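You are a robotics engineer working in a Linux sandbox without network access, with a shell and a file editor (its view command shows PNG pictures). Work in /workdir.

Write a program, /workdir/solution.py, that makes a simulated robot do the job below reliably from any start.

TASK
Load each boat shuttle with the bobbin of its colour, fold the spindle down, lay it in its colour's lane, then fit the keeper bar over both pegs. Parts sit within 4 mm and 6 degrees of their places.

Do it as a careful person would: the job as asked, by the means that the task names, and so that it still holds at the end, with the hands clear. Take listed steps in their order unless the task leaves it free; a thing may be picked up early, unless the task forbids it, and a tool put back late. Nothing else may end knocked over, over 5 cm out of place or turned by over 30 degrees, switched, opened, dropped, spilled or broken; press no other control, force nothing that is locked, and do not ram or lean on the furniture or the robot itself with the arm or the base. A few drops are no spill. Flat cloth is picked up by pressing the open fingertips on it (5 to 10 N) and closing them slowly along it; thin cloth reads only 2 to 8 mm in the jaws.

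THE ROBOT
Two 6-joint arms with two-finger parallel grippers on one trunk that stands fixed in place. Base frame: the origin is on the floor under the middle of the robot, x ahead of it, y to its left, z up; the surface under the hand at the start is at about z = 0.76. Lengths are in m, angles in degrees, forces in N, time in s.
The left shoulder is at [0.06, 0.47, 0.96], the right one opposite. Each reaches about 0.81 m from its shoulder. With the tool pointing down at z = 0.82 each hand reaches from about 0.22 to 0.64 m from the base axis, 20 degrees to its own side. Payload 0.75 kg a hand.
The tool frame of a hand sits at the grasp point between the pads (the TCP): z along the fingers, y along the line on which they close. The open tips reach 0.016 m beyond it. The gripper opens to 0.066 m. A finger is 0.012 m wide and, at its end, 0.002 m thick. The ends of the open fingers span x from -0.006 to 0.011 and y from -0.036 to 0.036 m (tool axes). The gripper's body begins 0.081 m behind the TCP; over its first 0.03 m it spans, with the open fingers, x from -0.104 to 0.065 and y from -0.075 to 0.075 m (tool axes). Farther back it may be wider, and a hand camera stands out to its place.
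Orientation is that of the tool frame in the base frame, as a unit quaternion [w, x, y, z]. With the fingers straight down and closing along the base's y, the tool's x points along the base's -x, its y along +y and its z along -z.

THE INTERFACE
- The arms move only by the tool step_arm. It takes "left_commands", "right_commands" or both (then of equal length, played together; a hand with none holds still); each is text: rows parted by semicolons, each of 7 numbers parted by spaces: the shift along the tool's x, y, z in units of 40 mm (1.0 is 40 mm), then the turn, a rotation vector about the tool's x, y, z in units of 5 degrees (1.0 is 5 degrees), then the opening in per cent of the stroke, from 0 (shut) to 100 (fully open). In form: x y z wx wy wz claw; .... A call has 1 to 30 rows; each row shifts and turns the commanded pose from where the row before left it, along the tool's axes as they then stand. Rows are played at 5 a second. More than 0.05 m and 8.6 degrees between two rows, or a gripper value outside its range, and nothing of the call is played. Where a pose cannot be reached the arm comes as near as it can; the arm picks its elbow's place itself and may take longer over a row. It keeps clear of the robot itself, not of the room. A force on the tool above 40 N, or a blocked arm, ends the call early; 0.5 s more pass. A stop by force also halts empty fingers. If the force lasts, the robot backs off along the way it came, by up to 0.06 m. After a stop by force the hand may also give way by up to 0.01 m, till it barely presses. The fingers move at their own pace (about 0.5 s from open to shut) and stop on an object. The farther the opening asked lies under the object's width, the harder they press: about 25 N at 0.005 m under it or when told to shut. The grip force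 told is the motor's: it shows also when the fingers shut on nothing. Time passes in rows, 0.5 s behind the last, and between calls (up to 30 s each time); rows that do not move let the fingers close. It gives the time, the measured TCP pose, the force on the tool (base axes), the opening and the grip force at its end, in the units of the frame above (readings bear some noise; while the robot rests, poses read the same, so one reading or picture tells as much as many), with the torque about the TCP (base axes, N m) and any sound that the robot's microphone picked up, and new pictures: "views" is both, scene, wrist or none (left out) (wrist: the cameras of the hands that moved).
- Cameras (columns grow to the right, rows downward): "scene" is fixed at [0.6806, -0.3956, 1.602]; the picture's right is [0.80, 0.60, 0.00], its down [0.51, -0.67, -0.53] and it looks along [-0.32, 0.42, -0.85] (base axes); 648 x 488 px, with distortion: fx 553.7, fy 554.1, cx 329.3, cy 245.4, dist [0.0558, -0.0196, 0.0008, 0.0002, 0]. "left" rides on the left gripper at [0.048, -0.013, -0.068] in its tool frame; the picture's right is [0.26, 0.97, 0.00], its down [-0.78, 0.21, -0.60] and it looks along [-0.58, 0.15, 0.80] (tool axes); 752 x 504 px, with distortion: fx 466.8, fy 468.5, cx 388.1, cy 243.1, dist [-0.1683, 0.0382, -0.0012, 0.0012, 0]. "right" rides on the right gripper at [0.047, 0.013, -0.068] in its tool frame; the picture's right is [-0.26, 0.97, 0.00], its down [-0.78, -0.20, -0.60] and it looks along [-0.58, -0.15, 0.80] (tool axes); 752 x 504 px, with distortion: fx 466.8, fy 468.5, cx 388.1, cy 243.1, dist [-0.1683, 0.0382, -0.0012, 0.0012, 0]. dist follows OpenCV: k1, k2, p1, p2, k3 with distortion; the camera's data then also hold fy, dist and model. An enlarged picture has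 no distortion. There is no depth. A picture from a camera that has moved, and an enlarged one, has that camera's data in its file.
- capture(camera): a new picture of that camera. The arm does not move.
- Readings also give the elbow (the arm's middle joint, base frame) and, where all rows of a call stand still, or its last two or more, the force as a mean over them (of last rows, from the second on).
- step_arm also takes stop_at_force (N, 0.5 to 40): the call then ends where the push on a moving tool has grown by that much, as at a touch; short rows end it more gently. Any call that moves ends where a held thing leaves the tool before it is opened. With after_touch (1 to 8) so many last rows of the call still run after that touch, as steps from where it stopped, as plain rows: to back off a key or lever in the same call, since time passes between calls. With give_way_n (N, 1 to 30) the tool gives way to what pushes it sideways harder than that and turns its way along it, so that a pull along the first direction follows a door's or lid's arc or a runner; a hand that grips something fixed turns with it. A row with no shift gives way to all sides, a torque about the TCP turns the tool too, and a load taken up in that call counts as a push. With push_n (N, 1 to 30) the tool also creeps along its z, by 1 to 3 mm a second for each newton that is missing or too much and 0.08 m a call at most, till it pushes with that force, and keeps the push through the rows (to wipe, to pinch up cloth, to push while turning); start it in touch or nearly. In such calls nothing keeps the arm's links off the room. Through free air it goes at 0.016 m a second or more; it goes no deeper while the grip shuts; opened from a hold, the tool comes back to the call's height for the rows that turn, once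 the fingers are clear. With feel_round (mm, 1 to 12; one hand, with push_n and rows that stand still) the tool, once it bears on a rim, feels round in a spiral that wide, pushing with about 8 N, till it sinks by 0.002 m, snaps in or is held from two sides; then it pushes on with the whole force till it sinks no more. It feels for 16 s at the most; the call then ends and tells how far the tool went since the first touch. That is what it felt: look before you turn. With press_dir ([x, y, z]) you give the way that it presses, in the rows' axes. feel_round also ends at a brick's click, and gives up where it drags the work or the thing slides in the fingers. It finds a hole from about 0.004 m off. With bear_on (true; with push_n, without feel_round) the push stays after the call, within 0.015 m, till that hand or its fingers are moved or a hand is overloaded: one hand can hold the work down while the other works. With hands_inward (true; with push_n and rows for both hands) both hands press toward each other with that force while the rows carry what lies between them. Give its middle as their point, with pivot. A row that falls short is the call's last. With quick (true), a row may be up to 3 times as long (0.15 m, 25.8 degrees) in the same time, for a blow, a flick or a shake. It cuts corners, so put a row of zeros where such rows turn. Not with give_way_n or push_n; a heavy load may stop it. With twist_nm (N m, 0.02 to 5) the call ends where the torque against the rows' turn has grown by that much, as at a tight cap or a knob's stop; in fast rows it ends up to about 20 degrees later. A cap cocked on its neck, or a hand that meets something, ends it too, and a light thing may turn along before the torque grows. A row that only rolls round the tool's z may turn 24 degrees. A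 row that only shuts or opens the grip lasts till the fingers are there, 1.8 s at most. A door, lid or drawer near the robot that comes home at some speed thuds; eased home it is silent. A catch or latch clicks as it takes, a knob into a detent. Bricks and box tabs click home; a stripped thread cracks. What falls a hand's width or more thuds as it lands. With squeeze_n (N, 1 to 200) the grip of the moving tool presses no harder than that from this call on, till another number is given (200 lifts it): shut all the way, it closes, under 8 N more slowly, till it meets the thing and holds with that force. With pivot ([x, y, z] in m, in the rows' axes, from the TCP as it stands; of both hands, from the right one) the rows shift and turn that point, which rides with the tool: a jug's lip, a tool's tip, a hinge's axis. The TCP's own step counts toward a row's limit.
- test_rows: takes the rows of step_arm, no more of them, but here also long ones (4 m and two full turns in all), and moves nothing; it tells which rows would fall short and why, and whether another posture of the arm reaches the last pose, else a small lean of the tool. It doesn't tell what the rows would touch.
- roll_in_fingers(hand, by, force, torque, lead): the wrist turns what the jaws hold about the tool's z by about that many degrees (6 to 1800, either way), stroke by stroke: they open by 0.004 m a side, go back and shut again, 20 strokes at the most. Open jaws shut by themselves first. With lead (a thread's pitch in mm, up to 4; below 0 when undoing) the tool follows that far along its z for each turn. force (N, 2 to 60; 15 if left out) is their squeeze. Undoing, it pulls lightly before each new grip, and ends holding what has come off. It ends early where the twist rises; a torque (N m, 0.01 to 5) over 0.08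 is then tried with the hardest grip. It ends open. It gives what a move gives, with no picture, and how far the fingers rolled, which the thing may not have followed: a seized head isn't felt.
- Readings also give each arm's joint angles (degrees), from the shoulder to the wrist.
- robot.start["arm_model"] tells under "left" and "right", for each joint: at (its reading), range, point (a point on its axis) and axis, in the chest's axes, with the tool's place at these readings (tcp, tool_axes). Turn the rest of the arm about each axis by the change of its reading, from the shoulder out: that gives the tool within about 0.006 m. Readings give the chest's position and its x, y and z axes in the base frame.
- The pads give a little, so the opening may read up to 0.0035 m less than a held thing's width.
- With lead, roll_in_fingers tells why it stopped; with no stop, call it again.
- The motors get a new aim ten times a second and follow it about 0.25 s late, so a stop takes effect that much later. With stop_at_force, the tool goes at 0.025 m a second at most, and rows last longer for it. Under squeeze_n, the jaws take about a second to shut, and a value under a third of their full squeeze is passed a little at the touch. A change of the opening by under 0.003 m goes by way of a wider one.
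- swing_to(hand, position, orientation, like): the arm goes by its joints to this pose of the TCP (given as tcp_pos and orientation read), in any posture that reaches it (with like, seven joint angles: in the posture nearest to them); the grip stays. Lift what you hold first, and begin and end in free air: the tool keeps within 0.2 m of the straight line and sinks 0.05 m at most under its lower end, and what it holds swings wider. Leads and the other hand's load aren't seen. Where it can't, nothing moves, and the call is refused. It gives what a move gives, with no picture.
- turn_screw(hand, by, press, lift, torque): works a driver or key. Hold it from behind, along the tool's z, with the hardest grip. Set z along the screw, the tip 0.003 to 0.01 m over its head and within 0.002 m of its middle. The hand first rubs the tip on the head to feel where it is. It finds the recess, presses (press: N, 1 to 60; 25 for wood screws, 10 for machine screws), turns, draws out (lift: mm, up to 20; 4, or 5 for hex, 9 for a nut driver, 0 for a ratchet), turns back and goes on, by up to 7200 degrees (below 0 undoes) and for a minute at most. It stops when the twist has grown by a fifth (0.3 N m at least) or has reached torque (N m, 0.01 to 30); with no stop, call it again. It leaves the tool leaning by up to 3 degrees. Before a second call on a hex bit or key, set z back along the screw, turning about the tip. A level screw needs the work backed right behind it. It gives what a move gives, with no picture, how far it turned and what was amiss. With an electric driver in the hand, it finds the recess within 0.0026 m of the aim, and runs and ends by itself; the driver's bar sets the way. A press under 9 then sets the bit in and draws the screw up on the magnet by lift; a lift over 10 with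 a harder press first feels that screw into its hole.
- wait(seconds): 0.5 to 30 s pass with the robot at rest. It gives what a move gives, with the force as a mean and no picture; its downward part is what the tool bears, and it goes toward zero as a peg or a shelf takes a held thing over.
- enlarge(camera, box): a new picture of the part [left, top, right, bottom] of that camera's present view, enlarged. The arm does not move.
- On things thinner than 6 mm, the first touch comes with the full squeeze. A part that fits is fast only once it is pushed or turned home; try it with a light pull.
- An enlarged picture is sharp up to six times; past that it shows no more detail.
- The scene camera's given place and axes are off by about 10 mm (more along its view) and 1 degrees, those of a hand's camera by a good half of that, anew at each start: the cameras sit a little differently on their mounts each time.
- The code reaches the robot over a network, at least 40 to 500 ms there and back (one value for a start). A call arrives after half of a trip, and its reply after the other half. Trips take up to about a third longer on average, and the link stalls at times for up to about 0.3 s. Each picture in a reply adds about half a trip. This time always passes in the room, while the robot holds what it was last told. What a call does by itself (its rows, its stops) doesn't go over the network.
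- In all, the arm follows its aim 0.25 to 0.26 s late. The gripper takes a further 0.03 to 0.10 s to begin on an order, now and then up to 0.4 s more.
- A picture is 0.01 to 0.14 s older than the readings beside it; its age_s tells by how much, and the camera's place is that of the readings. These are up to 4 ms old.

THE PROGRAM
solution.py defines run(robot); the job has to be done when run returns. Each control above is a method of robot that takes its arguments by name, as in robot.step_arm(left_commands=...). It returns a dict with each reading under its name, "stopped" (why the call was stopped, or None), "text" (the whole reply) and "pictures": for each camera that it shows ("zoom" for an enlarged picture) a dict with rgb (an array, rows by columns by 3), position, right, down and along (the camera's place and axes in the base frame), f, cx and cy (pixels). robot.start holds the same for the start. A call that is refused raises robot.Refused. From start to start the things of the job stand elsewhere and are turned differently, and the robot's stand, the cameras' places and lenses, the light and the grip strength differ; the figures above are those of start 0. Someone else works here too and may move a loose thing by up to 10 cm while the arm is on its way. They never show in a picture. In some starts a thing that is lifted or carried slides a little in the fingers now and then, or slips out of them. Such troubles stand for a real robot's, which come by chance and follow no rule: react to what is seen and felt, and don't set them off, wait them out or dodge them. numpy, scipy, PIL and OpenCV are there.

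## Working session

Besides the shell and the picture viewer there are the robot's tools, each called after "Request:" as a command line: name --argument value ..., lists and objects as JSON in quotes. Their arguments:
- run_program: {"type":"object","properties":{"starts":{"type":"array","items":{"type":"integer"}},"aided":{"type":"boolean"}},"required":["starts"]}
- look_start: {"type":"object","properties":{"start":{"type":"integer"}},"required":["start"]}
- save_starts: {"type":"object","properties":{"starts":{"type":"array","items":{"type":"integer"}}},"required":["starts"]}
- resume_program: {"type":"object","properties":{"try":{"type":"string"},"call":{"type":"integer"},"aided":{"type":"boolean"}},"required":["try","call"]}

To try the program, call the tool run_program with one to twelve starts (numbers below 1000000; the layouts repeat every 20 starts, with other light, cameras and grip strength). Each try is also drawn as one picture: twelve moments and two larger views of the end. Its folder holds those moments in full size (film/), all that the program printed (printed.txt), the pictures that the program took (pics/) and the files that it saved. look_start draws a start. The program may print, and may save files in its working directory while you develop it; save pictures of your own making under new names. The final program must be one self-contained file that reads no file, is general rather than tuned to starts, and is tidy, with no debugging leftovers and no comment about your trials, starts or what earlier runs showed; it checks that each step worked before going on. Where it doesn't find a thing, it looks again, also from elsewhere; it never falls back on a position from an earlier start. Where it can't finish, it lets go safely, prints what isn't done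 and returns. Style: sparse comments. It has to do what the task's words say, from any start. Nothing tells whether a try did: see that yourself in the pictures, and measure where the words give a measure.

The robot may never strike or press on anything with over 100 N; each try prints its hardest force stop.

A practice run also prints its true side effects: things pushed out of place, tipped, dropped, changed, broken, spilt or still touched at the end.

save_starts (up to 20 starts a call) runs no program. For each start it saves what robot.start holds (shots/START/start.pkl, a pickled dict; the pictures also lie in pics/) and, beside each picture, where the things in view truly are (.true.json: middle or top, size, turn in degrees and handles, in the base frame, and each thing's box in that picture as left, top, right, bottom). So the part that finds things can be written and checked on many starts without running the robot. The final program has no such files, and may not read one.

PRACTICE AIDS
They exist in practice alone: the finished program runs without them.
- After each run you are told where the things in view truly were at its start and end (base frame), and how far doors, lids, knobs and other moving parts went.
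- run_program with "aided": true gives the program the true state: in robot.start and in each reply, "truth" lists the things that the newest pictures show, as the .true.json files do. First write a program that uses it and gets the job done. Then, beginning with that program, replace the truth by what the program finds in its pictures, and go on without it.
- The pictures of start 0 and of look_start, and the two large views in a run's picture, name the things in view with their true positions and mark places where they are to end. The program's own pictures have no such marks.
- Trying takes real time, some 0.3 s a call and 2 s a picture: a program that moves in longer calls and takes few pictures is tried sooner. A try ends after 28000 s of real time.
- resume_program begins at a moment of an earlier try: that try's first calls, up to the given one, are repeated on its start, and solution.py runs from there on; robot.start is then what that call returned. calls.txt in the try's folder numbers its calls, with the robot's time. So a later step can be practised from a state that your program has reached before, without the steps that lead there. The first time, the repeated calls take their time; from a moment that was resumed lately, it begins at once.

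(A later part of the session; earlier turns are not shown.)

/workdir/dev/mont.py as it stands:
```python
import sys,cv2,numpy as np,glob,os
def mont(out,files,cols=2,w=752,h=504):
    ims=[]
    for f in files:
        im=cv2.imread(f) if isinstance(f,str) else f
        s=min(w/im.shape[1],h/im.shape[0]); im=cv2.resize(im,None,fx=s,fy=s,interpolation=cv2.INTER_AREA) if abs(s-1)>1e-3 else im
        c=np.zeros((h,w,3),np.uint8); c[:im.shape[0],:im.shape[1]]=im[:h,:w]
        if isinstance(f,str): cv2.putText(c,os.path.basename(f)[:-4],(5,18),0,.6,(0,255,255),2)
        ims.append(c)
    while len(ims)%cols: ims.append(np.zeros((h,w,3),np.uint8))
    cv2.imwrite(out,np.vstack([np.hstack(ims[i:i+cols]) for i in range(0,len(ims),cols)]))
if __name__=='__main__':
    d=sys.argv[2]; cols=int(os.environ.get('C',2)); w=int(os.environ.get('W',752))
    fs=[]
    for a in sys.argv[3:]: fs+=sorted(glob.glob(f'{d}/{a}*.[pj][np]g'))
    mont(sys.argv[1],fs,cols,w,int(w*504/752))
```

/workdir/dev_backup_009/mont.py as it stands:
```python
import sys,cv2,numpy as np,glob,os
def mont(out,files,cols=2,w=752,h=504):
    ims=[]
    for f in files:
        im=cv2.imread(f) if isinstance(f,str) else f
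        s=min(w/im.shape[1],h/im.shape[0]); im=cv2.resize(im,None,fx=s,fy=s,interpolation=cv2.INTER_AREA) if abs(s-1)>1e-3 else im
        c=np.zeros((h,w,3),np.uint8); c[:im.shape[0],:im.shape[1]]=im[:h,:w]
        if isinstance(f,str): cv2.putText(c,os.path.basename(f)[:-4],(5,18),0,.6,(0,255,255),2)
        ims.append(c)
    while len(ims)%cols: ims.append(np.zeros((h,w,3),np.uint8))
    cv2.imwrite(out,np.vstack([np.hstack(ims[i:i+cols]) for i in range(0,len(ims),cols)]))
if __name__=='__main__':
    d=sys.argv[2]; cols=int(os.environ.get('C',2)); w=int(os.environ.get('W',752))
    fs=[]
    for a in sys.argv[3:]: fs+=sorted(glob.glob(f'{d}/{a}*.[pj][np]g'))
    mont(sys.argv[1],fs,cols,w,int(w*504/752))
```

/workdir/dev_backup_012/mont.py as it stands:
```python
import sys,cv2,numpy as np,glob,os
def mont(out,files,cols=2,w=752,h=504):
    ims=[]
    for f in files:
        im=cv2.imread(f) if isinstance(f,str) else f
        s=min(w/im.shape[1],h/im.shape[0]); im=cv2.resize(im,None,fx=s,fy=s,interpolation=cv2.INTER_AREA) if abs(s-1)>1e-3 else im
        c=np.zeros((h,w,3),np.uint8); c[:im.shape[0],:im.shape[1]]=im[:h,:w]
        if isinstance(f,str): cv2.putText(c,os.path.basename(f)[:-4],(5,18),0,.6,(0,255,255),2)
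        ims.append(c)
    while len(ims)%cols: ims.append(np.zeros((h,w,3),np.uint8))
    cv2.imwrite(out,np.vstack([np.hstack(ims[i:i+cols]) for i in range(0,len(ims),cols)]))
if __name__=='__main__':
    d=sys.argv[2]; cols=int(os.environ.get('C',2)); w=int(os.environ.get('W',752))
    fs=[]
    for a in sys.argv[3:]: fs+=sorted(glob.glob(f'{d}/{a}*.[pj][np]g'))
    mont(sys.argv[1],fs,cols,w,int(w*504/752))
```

Request:
run_program --starts '[22,28,4,13,29,30,31,32,34,35,36,37]' --aided true

```text
start 22: the program ran to its end; ended at 556 s after 310 calls; force stops 0; side effects: none; picture: runs/013_start22/film.png
truly, at the start (base frame, m): shuttle rack middle [0.448, 0.117, 0.789], turned -87.0 degrees; purple boat shuttle middle [0.453, 0.339, 0.773], turned 179.0 degrees; purple weft bobbin middle [0.494, -0.078, 0.814], turned -101.0 degrees; yellow boat shuttle middle [0.482, 0.427, 0.773], turned -179.0 degrees; yellow weft bobbin middle [0.376, -0.055, 0.814], turned -101.0 degrees; teal boat shuttle middle [0.429, 0.277, 0.773], turned -180.0 degrees; teal weft bobbin middle [0.435, -0.066, 0.814], turned -101.0 degrees; keeper bar middle [0.46, -0.235, 0.767], turned -50.0 degrees; peg board middle [0.435, -0.066, 0.778], turned -101.0 degrees; teal shuttle spindle middle [0.481, 0.277, 0.805], turned to 90.0 degrees (shut 0.0, open 90.0); purple shuttle spindle middle [0.505, 0.339, 0.805], turned to 90.0 degrees (shut 0.0, open 90.0); yellow shuttle spindle middle [0.534, 0.428, 0.805], turned to 90.0 degrees (shut 0.0, open 90.0); yarn scale tare button middle [0.644, 0.205, 0.781], slid to -0.0 (shut 0.0, open 0.002)
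truly, at the end (base frame, m): shuttle rack middle [0.448, 0.117, 0.789], turned -87.0 degrees; purple boat shuttle middle [0.446, 0.173, 0.783], turned -177.0 degrees; purple weft bobbin middle [0.444, 0.173, 0.785], turned 98.0 degrees; yellow boat shuttle middle [0.449, 0.116, 0.783], turned -177.0 degrees; yellow weft bobbin middle [0.447, 0.116, 0.785], turned -87.0 degrees; teal boat shuttle middle [0.452, 0.06, 0.783], turned -177.0 degrees; teal weft bobbin middle [0.449, 0.06, 0.785], turned -87.0 degrees; keeper bar middle [0.448, 0.117, 0.806], turned -87.0 degrees; purple shuttle spindle middle [0.469, 0.174, 0.786], turned to -0.0 degrees (shut 0.0, open 90.0)
truly, parts that move: teal shuttle spindle turns from 0 (shut) to 90 (open) degrees: 90 at the start, -0 to 90 on the way, -0 at the end; purple shuttle spindle turns from 0 (shut) to 90 (open) degrees: 90 at the start, -0 to 90 on the way, -0 at the end; yellow shuttle spindle turns from 0 (shut) to 90 (open) degrees: 90 at the start, -0 to 90 on the way, -0 at the end; yarn scale tare button slides from 0 (shut) to 2 (open) mm: -0 at the start, -0 to -0 on the way, -0 at the end
All three shuttles are loaded and laid, and the bar is fitted.

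start 28: the program ran to its end; ended at 697 s after 362 calls; force stops 0; side effects: keeper bar is still touched; picture: runs/013_start28/film.png
truly, at the start (base frame, m): shuttle rack middle [0.408, 0.101, 0.789], turned -93.0 degrees; purple boat shuttle middle [0.406, 0.368, 0.773], turned 174.0 degrees; purple weft bobbin middle [0.458, -0.079, 0.814], turned -95.0 degrees; yellow boat shuttle middle [0.407, 0.434, 0.773], turned 179.0 degrees; yellow weft bobbin middle [0.338, -0.068, 0.814], turned -95.0 degrees; teal boat shuttle middle [0.417, 0.279, 0.773], turned -169.0 degrees; teal weft bobbin middle [0.398, -0.074, 0.814], turned -95.0 degrees; keeper bar middle [0.384, -0.209, 0.767], turned -27.0 degrees; peg board middle [0.398, -0.074, 0.778], turned -95.0 degrees; teal shuttle spindle middle [0.468, 0.289, 0.805], turned to 90.0 degrees (shut 0.0, open 90.0); purple shuttle spindle middle [0.458, 0.363, 0.805], turned to 90.0 degrees (shut 0.0, open 90.0); yarn scale tare button middle [0.594, 0.205, 0.781], slid to -0.0 (shut 0.0, open 0.002); yellow shuttle spindle middle [0.459, 0.433, 0.805], turned to 90.0 degrees (shut 0.0, open 90.0)
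truly, at the end (base frame, m): shuttle rack middle [0.407, 0.101, 0.789], turned -93.0 degrees; purple boat shuttle middle [0.409, 0.156, 0.783], turned 178.0 degrees; purple weft bobbin middle [0.406, 0.156, 0.785], turned -92.0 degrees; yellow boat shuttle middle [0.407, 0.1, 0.783], turned 177.0 degrees; yellow weft bobbin middle [0.405, 0.1, 0.785], turned -92.0 degrees; teal boat shuttle middle [0.404, 0.044, 0.783], turned 177.0 degrees; teal weft bobbin middle [0.402, 0.044, 0.785], turned -92.0 degrees; keeper bar middle [0.282, 0.466, 1.042], turned -179.0 degrees; taut yarn hank middle [0.626, -0.55, 0.813], turned -90.0 degrees; purple shuttle spindle middle [0.432, 0.155, 0.786], turned to -0.0 degrees (shut 0.0, open 90.0)
truly, parts that move: teal shuttle spindle turns from 0 (shut) to 90 (open) degrees: 90 at the start, -0 to 90 on the way, -0 at the end; purple shuttle spindle turns from 0 (shut) to 90 (open) degrees: 90 at the start, -0 to 90 on the way, -0 at the end; yarn scale tare button slides from 0 (shut) to 2 (open) mm: -0 at the start, -0 to -0 on the way, -0 at the end; yellow shuttle spindle turns from 0 (shut) to 90 (open) degrees: 90 at the start, -0 to 90 on the way, -0 at the end
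Setback: the left arm stopped: stopped in row 8 (left hand): the held thing left the tool; the commanded pose is now the measured one
Setback: the bar does not slide over the pegs
Setback: the bar does not slide over the pegs
Setback: the bar does not slide over the pegs
Setback: there is no room to set the bar down
Setback: there is no room to set the bar down
Setback: there is no room to set the bar down
Setback: there is no room to set the bar down
Setback: there is no room to set the bar down
Not done: fit the keeper bar

start 4: the program ran to its end; ended at 608 s after 312 calls; force stops 0; side effects: none; picture: runs/013_start4/film.png
truly, at the start (base frame, m): shuttle rack middle [0.384, 0.099, 0.789], turned -88.0 degrees; purple boat shuttle middle [0.414, 0.345, 0.773], turned -178.0 degrees; purple weft bobbin middle [0.432, -0.073, 0.814], turned -92.0 degrees; yellow boat shuttle middle [0.404, 0.428, 0.773], turned 176.0 degrees; yellow weft bobbin middle [0.312, -0.07, 0.814], turned -92.0 degrees; teal boat shuttle middle [0.398, 0.277, 0.773], turned 178.0 degrees; teal weft bobbin middle [0.372, -0.072, 0.814], turned -92.0 degrees; keeper bar middle [0.409, -0.21, 0.767], turned -157.0 degrees; teal shuttle spindle middle [0.45, 0.275, 0.805], turned to 90.0 degrees (shut 0.0, open 90.0); peg board middle [0.372, -0.072, 0.778], turned -92.0 degrees; purple shuttle spindle middle [0.466, 0.347, 0.805], turned to 90.0 degrees (shut 0.0, open 90.0); yarn scale tare button middle [0.594, 0.205, 0.781], slid to -0.0 (shut 0.0, open 0.002); yellow shuttle spindle middle [0.456, 0.424, 0.805], turned to 90.0 degrees (shut 0.0, open 90.0)
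truly, at the end (base frame, m): shuttle rack middle [0.384, 0.099, 0.789], turned -88.0 degrees; purple boat shuttle middle [0.381, 0.156, 0.783], turned -178.0 degrees; purple weft bobbin middle [0.379, 0.155, 0.785], turned -88.0 degrees; yellow boat shuttle middle [0.391, 0.381, 0.773], turned -62.0 degrees; yellow weft bobbin middle [0.391, 0.379, 0.775], turned 28.0 degrees; teal boat shuttle middle [0.385, 0.044, 0.783], turned -178.0 degrees; teal weft bobbin middle [0.383, 0.043, 0.785], turned -88.0 degrees; keeper bar middle [0.409, -0.21, 0.767], turned -157.0 degrees; yellow shuttle spindle middle [0.38, 0.401, 0.776], turned to -0.0 degrees (shut 0.0, open 90.0); purple shuttle spindle middle [0.404, 0.156, 0.786], turned to -0.0 degrees (shut 0.0, open 90.0); taut yarn hank middle [0.626, -0.55, 0.813], turned -90.0 degrees
truly, parts that move: teal shuttle spindle turns from 0 (shut) to 90 (open) degrees: 90 at the start, -0 to 90 on the way, -0 at the end; purple shuttle spindle turns from 0 (shut) to 90 (open) degrees: 90 at the start, -0 to 90 on the way, -0 at the end; yarn scale tare button slides from 0 (shut) to 2 (open) mm: -0 at the start, -0 to -0 on the way, -0 at the end; yellow shuttle spindle turns from 0 (shut) to 90 (open) degrees: 90 at the start, -0 to 90 on the way, -0 at the end
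Setback: the yellow shuttle is not where it was
Setback: the yellow shuttle is not where it was
Setback: the yellow shuttle is not where it was
Setback: the yellow shuttle is not where it was
Setback: the yellow shuttle is not where it was
Setback: the yellow shuttle is not where it was
Not done: lay the yellow shuttle in its lane; fit the keeper bar

start 13: the program ran to its end; ended at 639 s after 294 calls; force stops 0; side effects: none; picture: runs/013_start13/film.png
truly, at the start (base frame, m): shuttle rack middle [0.395, 0.126, 0.789], turned -97.0 degrees; purple boat shuttle middle [0.373, 0.35, 0.773], turned -171.0 degrees; purple weft bobbin middle [0.468, -0.041, 0.814], turned -80.0 degrees; yellow boat shuttle middle [0.408, 0.412, 0.773], turned 180.0 degrees; yellow weft bobbin middle [0.349, -0.061, 0.814], turned -80.0 degrees; teal boat shuttle middle [0.408, 0.28, 0.773], turned 180.0 degrees; teal weft bobbin middle [0.409, -0.051, 0.814], turned -80.0 degrees; keeper bar middle [0.342, -0.217, 0.767], turned 89.0 degrees; peg board middle [0.409, -0.051, 0.778], turned -80.0 degrees; teal shuttle spindle middle [0.46, 0.28, 0.805], turned to 90.0 degrees (shut 0.0, open 90.0); purple shuttle spindle middle [0.424, 0.358, 0.805], turned to 90.0 degrees (shut 0.0, open 90.0); yellow shuttle spindle middle [0.46, 0.412, 0.805], turned to 90.0 degrees (shut 0.0, open 90.0); yarn scale tare button middle [0.594, 0.205, 0.781], slid to -0.0 (shut 0.0, open 0.002); yarn scale middle [0.68, 0.26, 0.771], turned -90.0 degrees
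truly, at the end (base frame, m): shuttle rack middle [0.395, 0.125, 0.789], turned -97.0 degrees; purple boat shuttle middle [0.401, 0.18, 0.783], turned 173.0 degrees; purple weft bobbin middle [0.399, 0.18, 0.785], turned -97.0 degrees; yellow boat shuttle middle [0.394, 0.125, 0.783], turned 173.0 degrees; yellow weft bobbin middle [0.392, 0.125, 0.785], turned -97.0 degrees; teal boat shuttle middle [0.387, 0.069, 0.783], turned 174.0 degrees; teal weft bobbin middle [0.385, 0.069, 0.785], turned 83.0 degrees; keeper bar middle [0.395, 0.125, 0.806], turned 83.0 degrees; purple shuttle spindle middle [0.424, 0.177, 0.786], turned to -0.0 degrees (shut 0.0, open 90.0); taut yarn hank middle [0.626, -0.55, 0.813], turned -90.0 degrees; yellow shuttle spindle middle [0.417, 0.122, 0.786], turned to -0.0 degrees (shut 0.0, open 90.0)
truly, parts that move: teal shuttle spindle turns from 0 (shut) to 90 (open) degrees: 90 at the start, -0 to 90 on the way, -0 at the end; purple shuttle spindle turns from 0 (shut) to 90 (open) degrees: 90 at the start, -0 to 90 on the way, -0 at the end; yellow shuttle spindle turns from 0 (shut) to 90 (open) degrees: 90 at the start, -0 to 90 on the way, -0 at the end; yarn scale tare button slides from 0 (shut) to 2 (open) mm: -0 at the start, -0 to -0 on the way, -0 at the end
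All three shuttles are loaded and laid, and the bar is fitted.

start 29: the program ran to its end; ended at 603 s after 294 calls; force stops 0; side effects: none; picture: runs/013_start29/film.png
truly, at the start (base frame, m): shuttle rack middle [0.411, 0.104, 0.789], turned -90.0 degrees; purple boat shuttle middle [0.404, 0.346, 0.773], turned -175.0 degrees; purple weft bobbin middle [0.482, -0.051, 0.814], turned -75.0 degrees; yellow boat shuttle middle [0.406, 0.421, 0.773], turned 178.0 degrees; yellow weft bobbin middle [0.366, -0.082, 0.814], turned -75.0 degrees; teal boat shuttle middle [0.396, 0.271, 0.773], turned -170.0 degrees; teal weft bobbin middle [0.424, -0.066, 0.814], turned -75.0 degrees; keeper bar middle [0.385, -0.23, 0.767], turned -23.0 degrees; peg board middle [0.424, -0.066, 0.778], turned -75.0 degrees; teal shuttle spindle middle [0.447, 0.28, 0.805], turned to 90.0 degrees (shut 0.0, open 90.0); purple shuttle spindle middle [0.455, 0.35, 0.805], turned to 90.0 degrees (shut 0.0, open 90.0); yarn scale tare button middle [0.594, 0.205, 0.781], slid to -0.0 (shut 0.0, open 0.002); yellow shuttle spindle middle [0.458, 0.419, 0.805], turned to 90.0 degrees (shut 0.0, open 90.0)
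truly, at the end (base frame, m): shuttle rack middle [0.411, 0.104, 0.789], turned -90.0 degrees; purple boat shuttle middle [0.411, 0.159, 0.783], turned 180.0 degrees; purple weft bobbin middle [0.409, 0.159, 0.785], turned 90.0 degrees; yellow boat shuttle middle [0.41, 0.104, 0.783], turned 180.0 degrees; yellow weft bobbin middle [0.408, 0.103, 0.785], turned -90.0 degrees; teal boat shuttle middle [0.409, 0.048, 0.783], turned 180.0 degrees; teal weft bobbin middle [0.407, 0.048, 0.785], turned -90.0 degrees; keeper bar middle [0.41, 0.104, 0.806], turned 90.0 degrees; taut yarn hank middle [0.626, -0.55, 0.813], turned -90.0 degrees; purple shuttle spindle middle [0.434, 0.159, 0.786], turned to -0.0 degrees (shut 0.0, open 90.0)
truly, parts that move: teal shuttle spindle turns from 0 (shut) to 90 (open) degrees: 90 at the start, -0 to 90 on the way, -0 at the end; purple shuttle spindle turns from 0 (shut) to 90 (open) degrees: 90 at the start, -0 to 90 on the way, -0 at the end; yarn scale tare button slides from 0 (shut) to 2 (open) mm: -0 at the start, -0 to -0 on the way, -0 at the end; yellow shuttle spindle turns from 0 (shut) to 90 (open) degrees: 90 at the start, -0 to 90 on the way, -0 at the end
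All three shuttles are loaded and laid, and the bar is fitted.

start 30: the program ran to its end; ended at 747 s after 345 calls; force stops 0; side effects: none; picture: runs/013_start30/film.png
truly, at the start (base frame, m): shuttle rack middle [0.453, 0.175, 0.789], turned -87.0 degrees; purple boat shuttle middle [0.47, 0.398, 0.773], turned -175.0 degrees; purple weft bobbin middle [0.484, -0.005, 0.814], turned -95.0 degrees; yellow boat shuttle middle [0.483, 0.48, 0.773], turned 6.0 degrees; yellow weft bobbin middle [0.364, 0.005, 0.814], turned -95.0 degrees; teal boat shuttle middle [0.458, 0.33, 0.773], turned 180.0 degrees; teal weft bobbin middle [0.424, 0.0, 0.814], turned -95.0 degrees; keeper bar middle [0.449, -0.16, 0.767], turned 28.0 degrees; peg board middle [0.424, 0.0, 0.778], turned -95.0 degrees; teal shuttle spindle middle [0.51, 0.33, 0.805], turned to 90.0 degrees (shut 0.0, open 90.0); purple shuttle spindle middle [0.522, 0.402, 0.805], turned to 90.0 degrees (shut 0.0, open 90.0); yellow shuttle spindle middle [0.431, 0.474, 0.805], turned to 90.0 degrees (shut 0.0, open 90.0); yarn scale tare button middle [0.644, 0.255, 0.781], slid to -0.0 (shut 0.0, open 0.002)
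truly, at the end (base frame, m): shuttle rack middle [0.453, 0.175, 0.789], turned -87.0 degrees; purple boat shuttle middle [0.449, 0.23, 0.783], turned -177.0 degrees; purple weft bobbin middle [0.447, 0.23, 0.785], turned -129.0 degrees; yellow boat shuttle middle [0.453, 0.174, 0.783], turned 3.0 degrees; yellow weft bobbin middle [0.456, 0.175, 0.785], turned -116.0 degrees; teal boat shuttle middle [0.454, 0.119, 0.783], turned -177.0 degrees; teal weft bobbin middle [0.452, 0.119, 0.785], turned -87.0 degrees; keeper bar middle [0.453, 0.175, 0.806], turned 93.0 degrees; purple shuttle spindle middle [0.472, 0.232, 0.786], turned to -0.0 degrees (shut 0.0, open 90.0); yellow shuttle spindle middle [0.43, 0.173, 0.786], turned to -0.0 degrees (shut 0.0, open 90.0)
truly, parts that move: teal shuttle spindle turns from 0 (shut) to 90 (open) degrees: 90 at the start, -0 to 90 on the way, -0 at the end; purple shuttle spindle turns from 0 (shut) to 90 (open) degrees: 90 at the start, -0 to 90 on the way, -0 at the end; yellow shuttle spindle turns from 0 (shut) to 90 (open) degrees: 90 at the start, -0 to 90 on the way, -0 at the end; yarn scale tare button slides from 0 (shut) to 2 (open) mm: -0 at the start, -0 to -0 on the way, -0 at the end
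Setback: the fingers did not get round the bar
Setback: the right arm stopped: stopped in row 8 (right hand): the held thing left the tool; the commanded pose is now the measured one
All three shuttles are loaded and laid, and the bar is fitted.

start 31: the program ran to its end; ended at 499 s after 281 calls; force stops 0; side effects: none; picture: runs/013_start31/film.png
truly, at the start (base frame, m): shuttle rack middle [0.393, 0.165, 0.789], turned -89.0 degrees; purple boat shuttle middle [0.388, 0.401, 0.773], turned 176.0 degrees; purple weft bobbin middle [0.49, -0.01, 0.814], turned -87.0 degrees; yellow boat shuttle middle [0.456, 0.477, 0.773], turned 177.0 degrees; yellow weft bobbin middle [0.371, -0.017, 0.814], turned -87.0 degrees; teal boat shuttle middle [0.421, 0.323, 0.773], turned 178.0 degrees; teal weft bobbin middle [0.431, -0.013, 0.814], turned -87.0 degrees; keeper bar middle [0.31, -0.092, 0.767], turned -95.0 degrees; teal shuttle spindle middle [0.473, 0.321, 0.805], turned to 90.0 degrees (shut 0.0, open 90.0); purple shuttle spindle middle [0.44, 0.397, 0.805], turned to 90.0 degrees (shut 0.0, open 90.0); peg board middle [0.431, -0.013, 0.778], turned -87.0 degrees; yellow shuttle spindle middle [0.508, 0.474, 0.805], turned to 90.0 degrees (shut 0.0, open 90.0); yarn scale tare button middle [0.594, 0.255, 0.781], slid to -0.0 (shut 0.0, open 0.002); yarn scale middle [0.68, 0.31, 0.771], turned -90.0 degrees
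truly, at the end (base frame, m): shuttle rack middle [0.393, 0.165, 0.789], turned -89.0 degrees; purple boat shuttle middle [0.392, 0.22, 0.783], turned -179.0 degrees; purple weft bobbin middle [0.39, 0.22, 0.785], turned -89.0 degrees; yellow boat shuttle middle [0.394, 0.165, 0.783], turned 1.0 degrees; yellow weft bobbin middle [0.396, 0.165, 0.785], turned 91.0 degrees; teal boat shuttle middle [0.395, 0.109, 0.783], turned -179.0 degrees; teal weft bobbin middle [0.393, 0.109, 0.785], turned -88.0 degrees; keeper bar middle [0.392, 0.164, 0.806], turned -89.0 degrees; purple shuttle spindle middle [0.415, 0.22, 0.786], turned to -0.0 degrees (shut 0.0, open 90.0); yellow shuttle spindle middle [0.371, 0.165, 0.786], turned to -0.0 degrees (shut 0.0, open 90.0); taut yarn hank middle [0.626, -0.5, 0.813], turned -90.0 degrees
truly, parts that move: teal shuttle spindle turns from 0 (shut) to 90 (open) degrees: 90 at the start, -0 to 90 on the way, -0 at the end; purple shuttle spindle turns from 0 (shut) to 90 (open) degrees: 90 at the start, -0 to 90 on the way, -0 at the end; yellow shuttle spindle turns from 0 (shut) to 90 (open) degrees: 90 at the start, -0 to 90 on the way, -0 at the end; yarn scale tare button slides from 0 (shut) to 2 (open) mm: -0 at the start, -0 to -0 on the way, -0 at the end
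All three shuttles are loaded and laid, and the bar is fitted.

start 32: the program ran to its end; ended at 532 s after 264 calls; force stops 0; side effects: none; picture: runs/013_start32/film.png
truly, at the start (base frame, m): shuttle rack middle [0.353, 0.126, 0.789], turned -89.0 degrees; purple boat shuttle middle [0.35, 0.344, 0.773], turned 176.0 degrees; purple weft bobbin middle [0.384, -0.05, 0.814], turned -82.0 degrees; yellow boat shuttle middle [0.353, 0.419, 0.773], turned -178.0 degrees; yellow weft bobbin middle [0.265, -0.066, 0.814], turned -82.0 degrees; teal boat shuttle middle [0.351, 0.276, 0.773], turned 178.0 degrees; teal weft bobbin middle [0.325, -0.058, 0.814], turned -82.0 degrees; keeper bar middle [0.388, -0.221, 0.767], turned 118.0 degrees; peg board middle [0.325, -0.058, 0.778], turned -82.0 degrees; teal shuttle spindle middle [0.403, 0.274, 0.805], turned to 90.0 degrees (shut 0.0, open 90.0); purple shuttle spindle middle [0.401, 0.34, 0.805], turned to 90.0 degrees (shut 0.0, open 90.0); yarn scale tare button middle [0.544, 0.205, 0.781], slid to -0.0 (shut 0.0, open 0.002); yellow shuttle spindle middle [0.405, 0.421, 0.805], turned to 90.0 degrees (shut 0.0, open 90.0)
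truly, at the end (base frame, m): shuttle rack middle [0.353, 0.126, 0.789], turned -89.0 degrees; purple boat shuttle middle [0.351, 0.181, 0.783], turned -179.0 degrees; purple weft bobbin middle [0.349, 0.181, 0.785], turned -89.0 degrees; yellow boat shuttle middle [0.355, 0.42, 0.773], turned -178.0 degrees; yellow weft bobbin middle [0.333, -0.011, 0.785], turned 1.0 degrees; teal boat shuttle middle [0.353, 0.07, 0.783], turned -178.0 degrees; teal weft bobbin middle [0.351, 0.07, 0.785], turned 92.0 degrees; keeper bar middle [0.388, -0.221, 0.767], turned 118.0 degrees; yellow shuttle spindle middle [0.407, 0.422, 0.805], turned to 90.0 degrees (shut 0.0, open 90.0); taut yarn hank middle [0.576, -0.55, 0.813], turned -90.0 degrees; purple shuttle spindle middle [0.374, 0.182, 0.786], turned to -0.0 degrees (shut 0.0, open 90.0)
truly, parts that move: teal shuttle spindle turns from 0 (shut) to 90 (open) degrees: 90 at the start, -0 to 90 on the way, -0 at the end; purple shuttle spindle turns from 0 (shut) to 90 (open) degrees: 90 at the start, -0 to 90 on the way, -0 at the end; yarn scale tare button slides from 0 (shut) to 2 (open) mm: -0 at the start, -0 to -0 on the way, -0 at the end; yellow shuttle spindle turns from 0 (shut) to 90 (open) degrees: 90 at the start, 89.7 to 90 on the way, 90 at the end
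Setback: the yellow bobbin missed its spindle
Setback: the yellow bobbin missed its spindle
Setback: the yellow bobbin cannot be brought to its place as it was held
Setback: the right hand finds no grasp on the yellow bobbin
Setback: the right hand finds no grasp on the yellow bobbin
Setback: the right hand finds no grasp on the yellow bobbin
Not done: load the yellow shuttle; fit the keeper bar

start 34: the program ran to its end; ended at 572 s after 297 calls; force stops 0; side effects: none; picture: runs/013_start34/film.png
truly, at the start (base frame, m): shuttle rack middle [0.39, 0.104, 0.789], turned -92.0 degrees; purple boat shuttle middle [0.411, 0.348, 0.773], turned 179.0 degrees; purple weft bobbin middle [0.45, -0.064, 0.814], turned -82.0 degrees; yellow boat shuttle middle [0.39, 0.406, 0.773], turned 178.0 degrees; yellow weft bobbin middle [0.331, -0.08, 0.814], turned -82.0 degrees; teal boat shuttle middle [0.427, 0.268, 0.773], turned -6.0 degrees; teal weft bobbin middle [0.39, -0.072, 0.814], turned -82.0 degrees; keeper bar middle [0.404, -0.21, 0.767], turned -14.0 degrees; teal shuttle spindle middle [0.375, 0.273, 0.805], turned to 90.0 degrees (shut 0.0, open 90.0); peg board middle [0.39, -0.072, 0.778], turned -82.0 degrees; purple shuttle spindle middle [0.463, 0.347, 0.805], turned to 90.0 degrees (shut 0.0, open 90.0); yarn scale tare button middle [0.594, 0.205, 0.781], slid to -0.0 (shut 0.0, open 0.002); yellow shuttle spindle middle [0.442, 0.404, 0.805], turned to 90.0 degrees (shut 0.0, open 90.0)
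truly, at the end (base frame, m): shuttle rack middle [0.39, 0.104, 0.789], turned -92.0 degrees; purple boat shuttle middle [0.391, 0.159, 0.783], turned 178.0 degrees; purple weft bobbin middle [0.39, 0.16, 0.785], turned 88.0 degrees; yellow boat shuttle middle [0.389, 0.103, 0.783], turned 178.0 degrees; yellow weft bobbin middle [0.386, 0.103, 0.785], turned 88.0 degrees; teal boat shuttle middle [0.388, 0.048, 0.783], turned -2.0 degrees; teal weft bobbin middle [0.39, 0.048, 0.785], turned 91.0 degrees; keeper bar middle [0.39, 0.104, 0.806], turned 88.0 degrees; taut yarn hank middle [0.626, -0.55, 0.813], turned -90.0 degrees; purple shuttle spindle middle [0.414, 0.159, 0.786], turned to -0.0 degrees (shut 0.0, open 90.0)
truly, parts that move: teal shuttle spindle turns from 0 (shut) to 90 (open) degrees: 90 at the start, -0 to 90 on the way, -0 at the end; purple shuttle spindle turns from 0 (shut) to 90 (open) degrees: 90 at the start, -0 to 90 on the way, -0 at the end; yarn scale tare button slides from 0 (shut) to 2 (open) mm: -0 at the start, -0 to -0 on the way, -0 at the end; yellow shuttle spindle turns from 0 (shut) to 90 (open) degrees: 90 at the start, -0 to 90 on the way, -0 at the end
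All three shuttles are loaded and laid, and the bar is fitted.

start 35: the program ran to its end; ended at 613 s after 324 calls; force stops 0; side effects: none; picture: runs/013_start35/film.png
truly, at the start (base frame, m): shuttle rack middle [0.36, 0.077, 0.789], turned -88.0 degrees; purple boat shuttle middle [0.323, 0.3, 0.773], turned -174.0 degrees; purple weft bobbin middle [0.436, -0.082, 0.814], turned -82.0 degrees; yellow boat shuttle middle [0.386, 0.368, 0.773], turned 179.0 degrees; yellow weft bobbin middle [0.318, -0.099, 0.814], turned -82.0 degrees; teal boat shuttle middle [0.358, 0.23, 0.773], turned 180.0 degrees; teal weft bobbin middle [0.377, -0.091, 0.814], turned -82.0 degrees; keeper bar middle [0.377, -0.257, 0.767], turned -53.0 degrees; teal shuttle spindle middle [0.41, 0.23, 0.805], turned to 90.0 degrees (shut 0.0, open 90.0); purple shuttle spindle middle [0.375, 0.305, 0.805], turned to 90.0 degrees (shut 0.0, open 90.0); peg board middle [0.377, -0.091, 0.778], turned -82.0 degrees; yarn scale tare button middle [0.544, 0.155, 0.781], slid to -0.0 (shut 0.0, open 0.002); yellow shuttle spindle middle [0.438, 0.367, 0.805], turned to 90.0 degrees (shut 0.0, open 90.0); yarn scale middle [0.63, 0.21, 0.771], turned -90.0 degrees
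truly, at the end (base frame, m): shuttle rack middle [0.36, 0.077, 0.789], turned -88.0 degrees; purple boat shuttle middle [0.358, 0.132, 0.783], turned -179.0 degrees; purple weft bobbin middle [0.356, 0.132, 0.785], turned -89.0 degrees; yellow boat shuttle middle [0.361, 0.077, 0.783], turned 2.0 degrees; yellow weft bobbin middle [0.363, 0.077, 0.785], turned 92.0 degrees; teal boat shuttle middle [0.361, 0.02, 0.783], turned -178.0 degrees; teal weft bobbin middle [0.359, 0.02, 0.785], turned -88.0 degrees; keeper bar middle [0.361, 0.077, 0.806], turned 92.0 degrees; taut yarn hank middle [0.576, -0.6, 0.813], turned -90.0 degrees; purple shuttle spindle middle [0.381, 0.133, 0.786], turned to -0.0 degrees (shut 0.0, open 90.0)
truly, parts that move: teal shuttle spindle turns from 0 (shut) to 90 (open) degrees: 90 at the start, -0 to 90 on the way, -0 at the end; purple shuttle spindle turns from 0 (shut) to 90 (open) degrees: 90 at the start, -0 to 90 on the way, -0 at the end; yarn scale tare button slides from 0 (shut) to 2 (open) mm: -0 at the start, -0 to -0 on the way, -0 at the end; yellow shuttle spindle turns from 0 (shut) to 90 (open) degrees: 90 at the start, -0 to 90 on the way, -0 at the end
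All three shuttles are loaded and laid, and the bar is fitted.

start 36: the program ran to its end; ended at 602 s after 291 calls; force stops 0; side effects: none; picture: runs/013_start36/film.png
truly, at the start (base frame, m): shuttle rack middle [0.448, 0.082, 0.789], turned -87.0 degrees; purple boat shuttle middle [0.472, 0.309, 0.773], turned -179.0 degrees; purple weft bobbin middle [0.494, -0.089, 0.814], turned -97.0 degrees; yellow boat shuttle middle [0.489, 0.378, 0.773], turned 176.0 degrees; yellow weft bobbin middle [0.375, -0.074, 0.814], turned -97.0 degrees; teal boat shuttle middle [0.425, 0.247, 0.773], turned 176.0 degrees; teal weft bobbin middle [0.434, -0.082, 0.814], turned -97.0 degrees; keeper bar middle [0.398, -0.288, 0.767], turned 117.0 degrees; teal shuttle spindle middle [0.477, 0.243, 0.805], turned to 90.0 degrees (shut 0.0, open 90.0); peg board middle [0.434, -0.082, 0.778], turned -97.0 degrees; purple shuttle spindle middle [0.524, 0.31, 0.805], turned to 90.0 degrees (shut 0.0, open 90.0)
truly, at the end (base frame, m): shuttle rack middle [0.448, 0.082, 0.789], turned -87.0 degrees; purple boat shuttle middle [0.445, 0.137, 0.783], turned -177.0 degrees; purple weft bobbin middle [0.442, 0.137, 0.785], turned 124.0 degrees; yellow boat shuttle middle [0.447, 0.081, 0.783], turned -177.0 degrees; yellow weft bobbin middle [0.445, 0.08, 0.785], turned -87.0 degrees; teal boat shuttle middle [0.451, 0.025, 0.783], turned -177.0 degrees; teal weft bobbin middle [0.449, 0.025, 0.785], turned -87.0 degrees; keeper bar middle [0.448, 0.082, 0.806], turned 93.0 degrees
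truly, parts that move: teal shuttle spindle turns from 0 (shut) to 90 (open) degrees: 90 at the start, -0 to 90 on the way, -0 at the end; purple shuttle spindle turns from 0 (shut) to 90 (open) degrees: 90 at the start, -0 to 90 on the way, -0 at the end; yellow shuttle spindle turns from 0 (shut) to 90 (open) degrees: 90 at the start, -0 to 90 on the way, -0 at the end; yarn scale tare button slides from 0 (shut) to 2 (open) mm: -0 at the start, -0 to -0 on the way, -0 at the end
All three shuttles are loaded and laid, and the bar is fitted.

start 37: the program ran to its end; ended at 671 s after 349 calls; force stops 0; side effects: none; picture: runs/013_start37/film.png
truly, at the start (base frame, m): shuttle rack middle [0.439, 0.078, 0.789], turned -93.0 degrees; purple boat shuttle middle [0.472, 0.294, 0.773], turned 176.0 degrees; purple weft bobbin middle [0.53, -0.118, 0.814], turned -96.0 degrees; yellow boat shuttle middle [0.569, 0.407, 0.773], turned 14.0 degrees; yellow weft bobbin middle [0.411, -0.105, 0.814], turned -96.0 degrees; teal boat shuttle middle [0.454, 0.228, 0.773], turned -180.0 degrees; teal weft bobbin middle [0.47, -0.112, 0.814], turned -96.0 degrees; keeper bar middle [0.439, -0.197, 0.767], turned 8.0 degrees; peg board middle [0.47, -0.112, 0.778], turned -96.0 degrees; teal shuttle spindle middle [0.506, 0.228, 0.805], turned to 90.0 degrees (shut 0.0, open 90.0); purple shuttle spindle middle [0.524, 0.291, 0.805], turned to 90.0 degrees (shut 0.0, open 90.0); yellow shuttle spindle middle [0.519, 0.394, 0.805], turned to 90.0 degrees (shut 0.0, open 90.0); yarn scale tare button middle [0.644, 0.155, 0.781], slid to -0.0 (shut 0.0, open 0.002)
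truly, at the end (base frame, m): shuttle rack middle [0.439, 0.078, 0.789], turned -93.0 degrees; purple boat shuttle middle [0.419, 0.334, 0.773], turned -150.0 degrees; purple weft bobbin middle [0.417, 0.334, 0.775], turned -60.0 degrees; yellow boat shuttle middle [0.439, 0.079, 0.783], turned -3.0 degrees; yellow weft bobbin middle [0.441, 0.079, 0.785], turned -92.0 degrees; teal boat shuttle middle [0.435, 0.022, 0.783], turned 177.0 degrees; teal weft bobbin middle [0.433, 0.022, 0.785], turned -93.0 degrees; keeper bar middle [0.439, -0.197, 0.767], turned 8.0 degrees; purple shuttle spindle middle [0.438, 0.346, 0.776], turned to -0.0 degrees (shut 0.0, open 90.0)
truly, parts that move: teal shuttle spindle turns from 0 (shut) to 90 (open) degrees: 90 at the start, -0 to 90 on the way, -0 at the end; purple shuttle spindle turns from 0 (shut) to 90 (open) degrees: 90 at the start, -0 to 90 on the way, -0 at the end; yellow shuttle spindle turns from 0 (shut) to 90 (open) degrees: 90 at the start, -0 to 90 on the way, -0 at the end; yarn scale tare button slides from 0 (shut) to 2 (open) mm: -0 at the start, -0 to -0 on the way, -0 at the end
Setback: the purple shuttle cannot be brought to its place as it was held
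Setback: the purple shuttle cannot be brought to its place as it was held
Setback: the purple shuttle cannot be brought to its place as it was held
Setback: the purple shuttle cannot be brought to its place as it was held
Setback: the purple shuttle cannot be brought to its place as it was held
Setback: the purple shuttle cannot be brought to its place as it was held
Not done: lay the purple shuttle in its lane; fit the keeper bar
```

```bash
cd /workdir; n=$(grep -m1 SETBACK runs/013_start4/log.txt | awk '{print $1}'); awk -v n=$n '$1>=n-12 && $1<=n+14' runs/013_start4/log.txt | cut -c1-210; echo; n=$(grep -m1 SETBACK runs/013_start37/log.txt | awk '{print $1}'); awk -v n=$n '$1>=n-16 && $1<=n+16' runs/013_start37/log.txt | cut -c1-210
```

```text
218   386 stage (0.5, -0.5, 0) [ 0.86 -0.17  0.   -0.16  0.19 -0.12] [5.8, -6.7, -1.6]
219   386   pic scene ra[167/189 x2 0.3mm 0.1d] push[21/21 x0 0.2mm 0.2d]
219   386 held [ 0.91 -0.16  0.02 -0.15  0.2  -0.12]
220   389   grip (45,) -> 45.3 0.2 tilt 0 q [42. 36. 90.  1. 55. 47.]
222   391   pic left ra[53/59 x8 0.6mm 0.4d] push[79/86 x0 0.4mm 0.6d]
223   391   pic scene ra[180/199 x2 0.2mm 0.1d] push[62/62 x1 0.4mm 0.2d]
223   391 laid [ 0.9  -0.23 -0.54  0.46  0.38 -0.1 ]
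223   391 lay yellow
224   391   pic scene ra[180/199 x1 0.2mm 0.1d]
225   391   pic scene  MISS:yesh
227   399   pic scene yesh[126/126 x6 1.1mm 0.1d]
227   399 pick left yellow shuttle rack
229   405   pic scene  MISS:yesh
230   407   pic left  MISS:yesh
230   407 SETBACK pick the yellow shuttle is not where it was
230   407 recover
233   413   pic scene ra[218/249 x11 1.1mm 0.1d] yesh[126/126 x6 1.1mm 0.1d] tesh[126/126 x4 0.8mm 0.4d] push[126/126 x5 0.9mm 0.6d] yebo[40/51 x1 0.3mm 0.3d] tebo[53/74 x13 0.7mm 1.8d] pubo[41/52 x0 0.1mm 0.1d
233   413 lay yellow
234   413   pic scene ra[222/248 x2 0.3mm 0.1d]
235   413 OVERTURNED yellow shuttle 2
235   413   pic scene yesh[77/78 x23NEW 12.7mm 2.2d]
235   413 turn_up yellow shuttle
235   413 pick left yellow shuttle yellow shuttle
237   424   pic scene yesh[68/70 x6 6.5mm 0.7d]
238   425   pic left yesh[32/38 x7 2.1mm 0.3d]
240   429   pic left  MISS:yesh
242   434   settle 2 [-0.88 -0.69 -0.26]
243   436   grip (0,) -> 35.5 22.7 tilt 1 q [  8.  19. 121.  -1.  40.   9.]

200   379   pic scene ra[218/251 x0 0.2mm 0.0d]
201   379   pic scene push[124/126 x17 0.3mm 0.4d]
201   379 pick left purple shuttle rack
203   390   pic scene push[106/118 x15 0.4mm 0.3d]
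204   392   pic left push[92/99 x4 0.4mm 0.2d]
206   395   pic left push[96/104 x4 0.2mm 0.2d]
206   395   settle 0 [ 0.7  -0.05  1.22]
207   397   grip (0,) -> 34.8 32.7 tilt 1 q [22. 34. 94.  2. 55. 19.]
209   399   pic left push[86/96 x1 0.3mm 0.6d]
209   399 set_down left purple shuttle
211   406   pic scene push[50/62 x9 1.1mm 0.9d]
212   408   pic left push[93/96 x2 0.3mm 0.3d]
215   412   grip (45,) -> 45.0 0.1 tilt 1 q [ 28.  25. 110.   3.  48.  59.]
216   414 SETBACK lay the purple shuttle cannot be brought to its place as it was held
216   414 recover
219   419   pic scene ra[260/273 x13 1.1mm 0.1d] yesh[126/126 x20 1.0mm 0.2d] tesh[111/126 x13 1.0mm 1.9d] push[125/126 x1 1.6mm 1.0d] yebo[40/40 x2 0.4mm 0.3d] tebo[34/34 x20 1.4mm 0.1d] pubo[41/52 x5 0.8mm 0.
219   419 lay purple
220   419   pic scene ra[224/253 x1 0.2mm 0.0d]
221   419   pic scene push[105/126 x0!31 1.3mm 0.3d]
221   419 pick left purple shuttle rack
223   432   pic scene push[91/108 x2 0.3mm 0.2d]
224   434   pic left push[95/100 x3 1.2mm 0.5d]
226   437   pic left push[97/104 x5 0.3mm 0.4d]
226   437   settle 0 [ 1.    0.42 -0.77]
227   439   grip (0,) -> 35.2 33.3 tilt 1 q [ 28.  25. 110.   2.  48.  59.]
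229   441   pic left push[94/99 x0 0.3mm 0.5d]
229   441 set_down left purple shuttle
231   446   pic scene push[48/65 x6 0.7mm 0.9d]
232   448   pic left push[94/98 x2 0.3mm 0.2d]
```

```bash
cd /workdir && C=3 W=620 python3 dev/mont.py v/a.png runs/013_start4/ov 225 227 229 230 235 240
```

```text
(no output)
```

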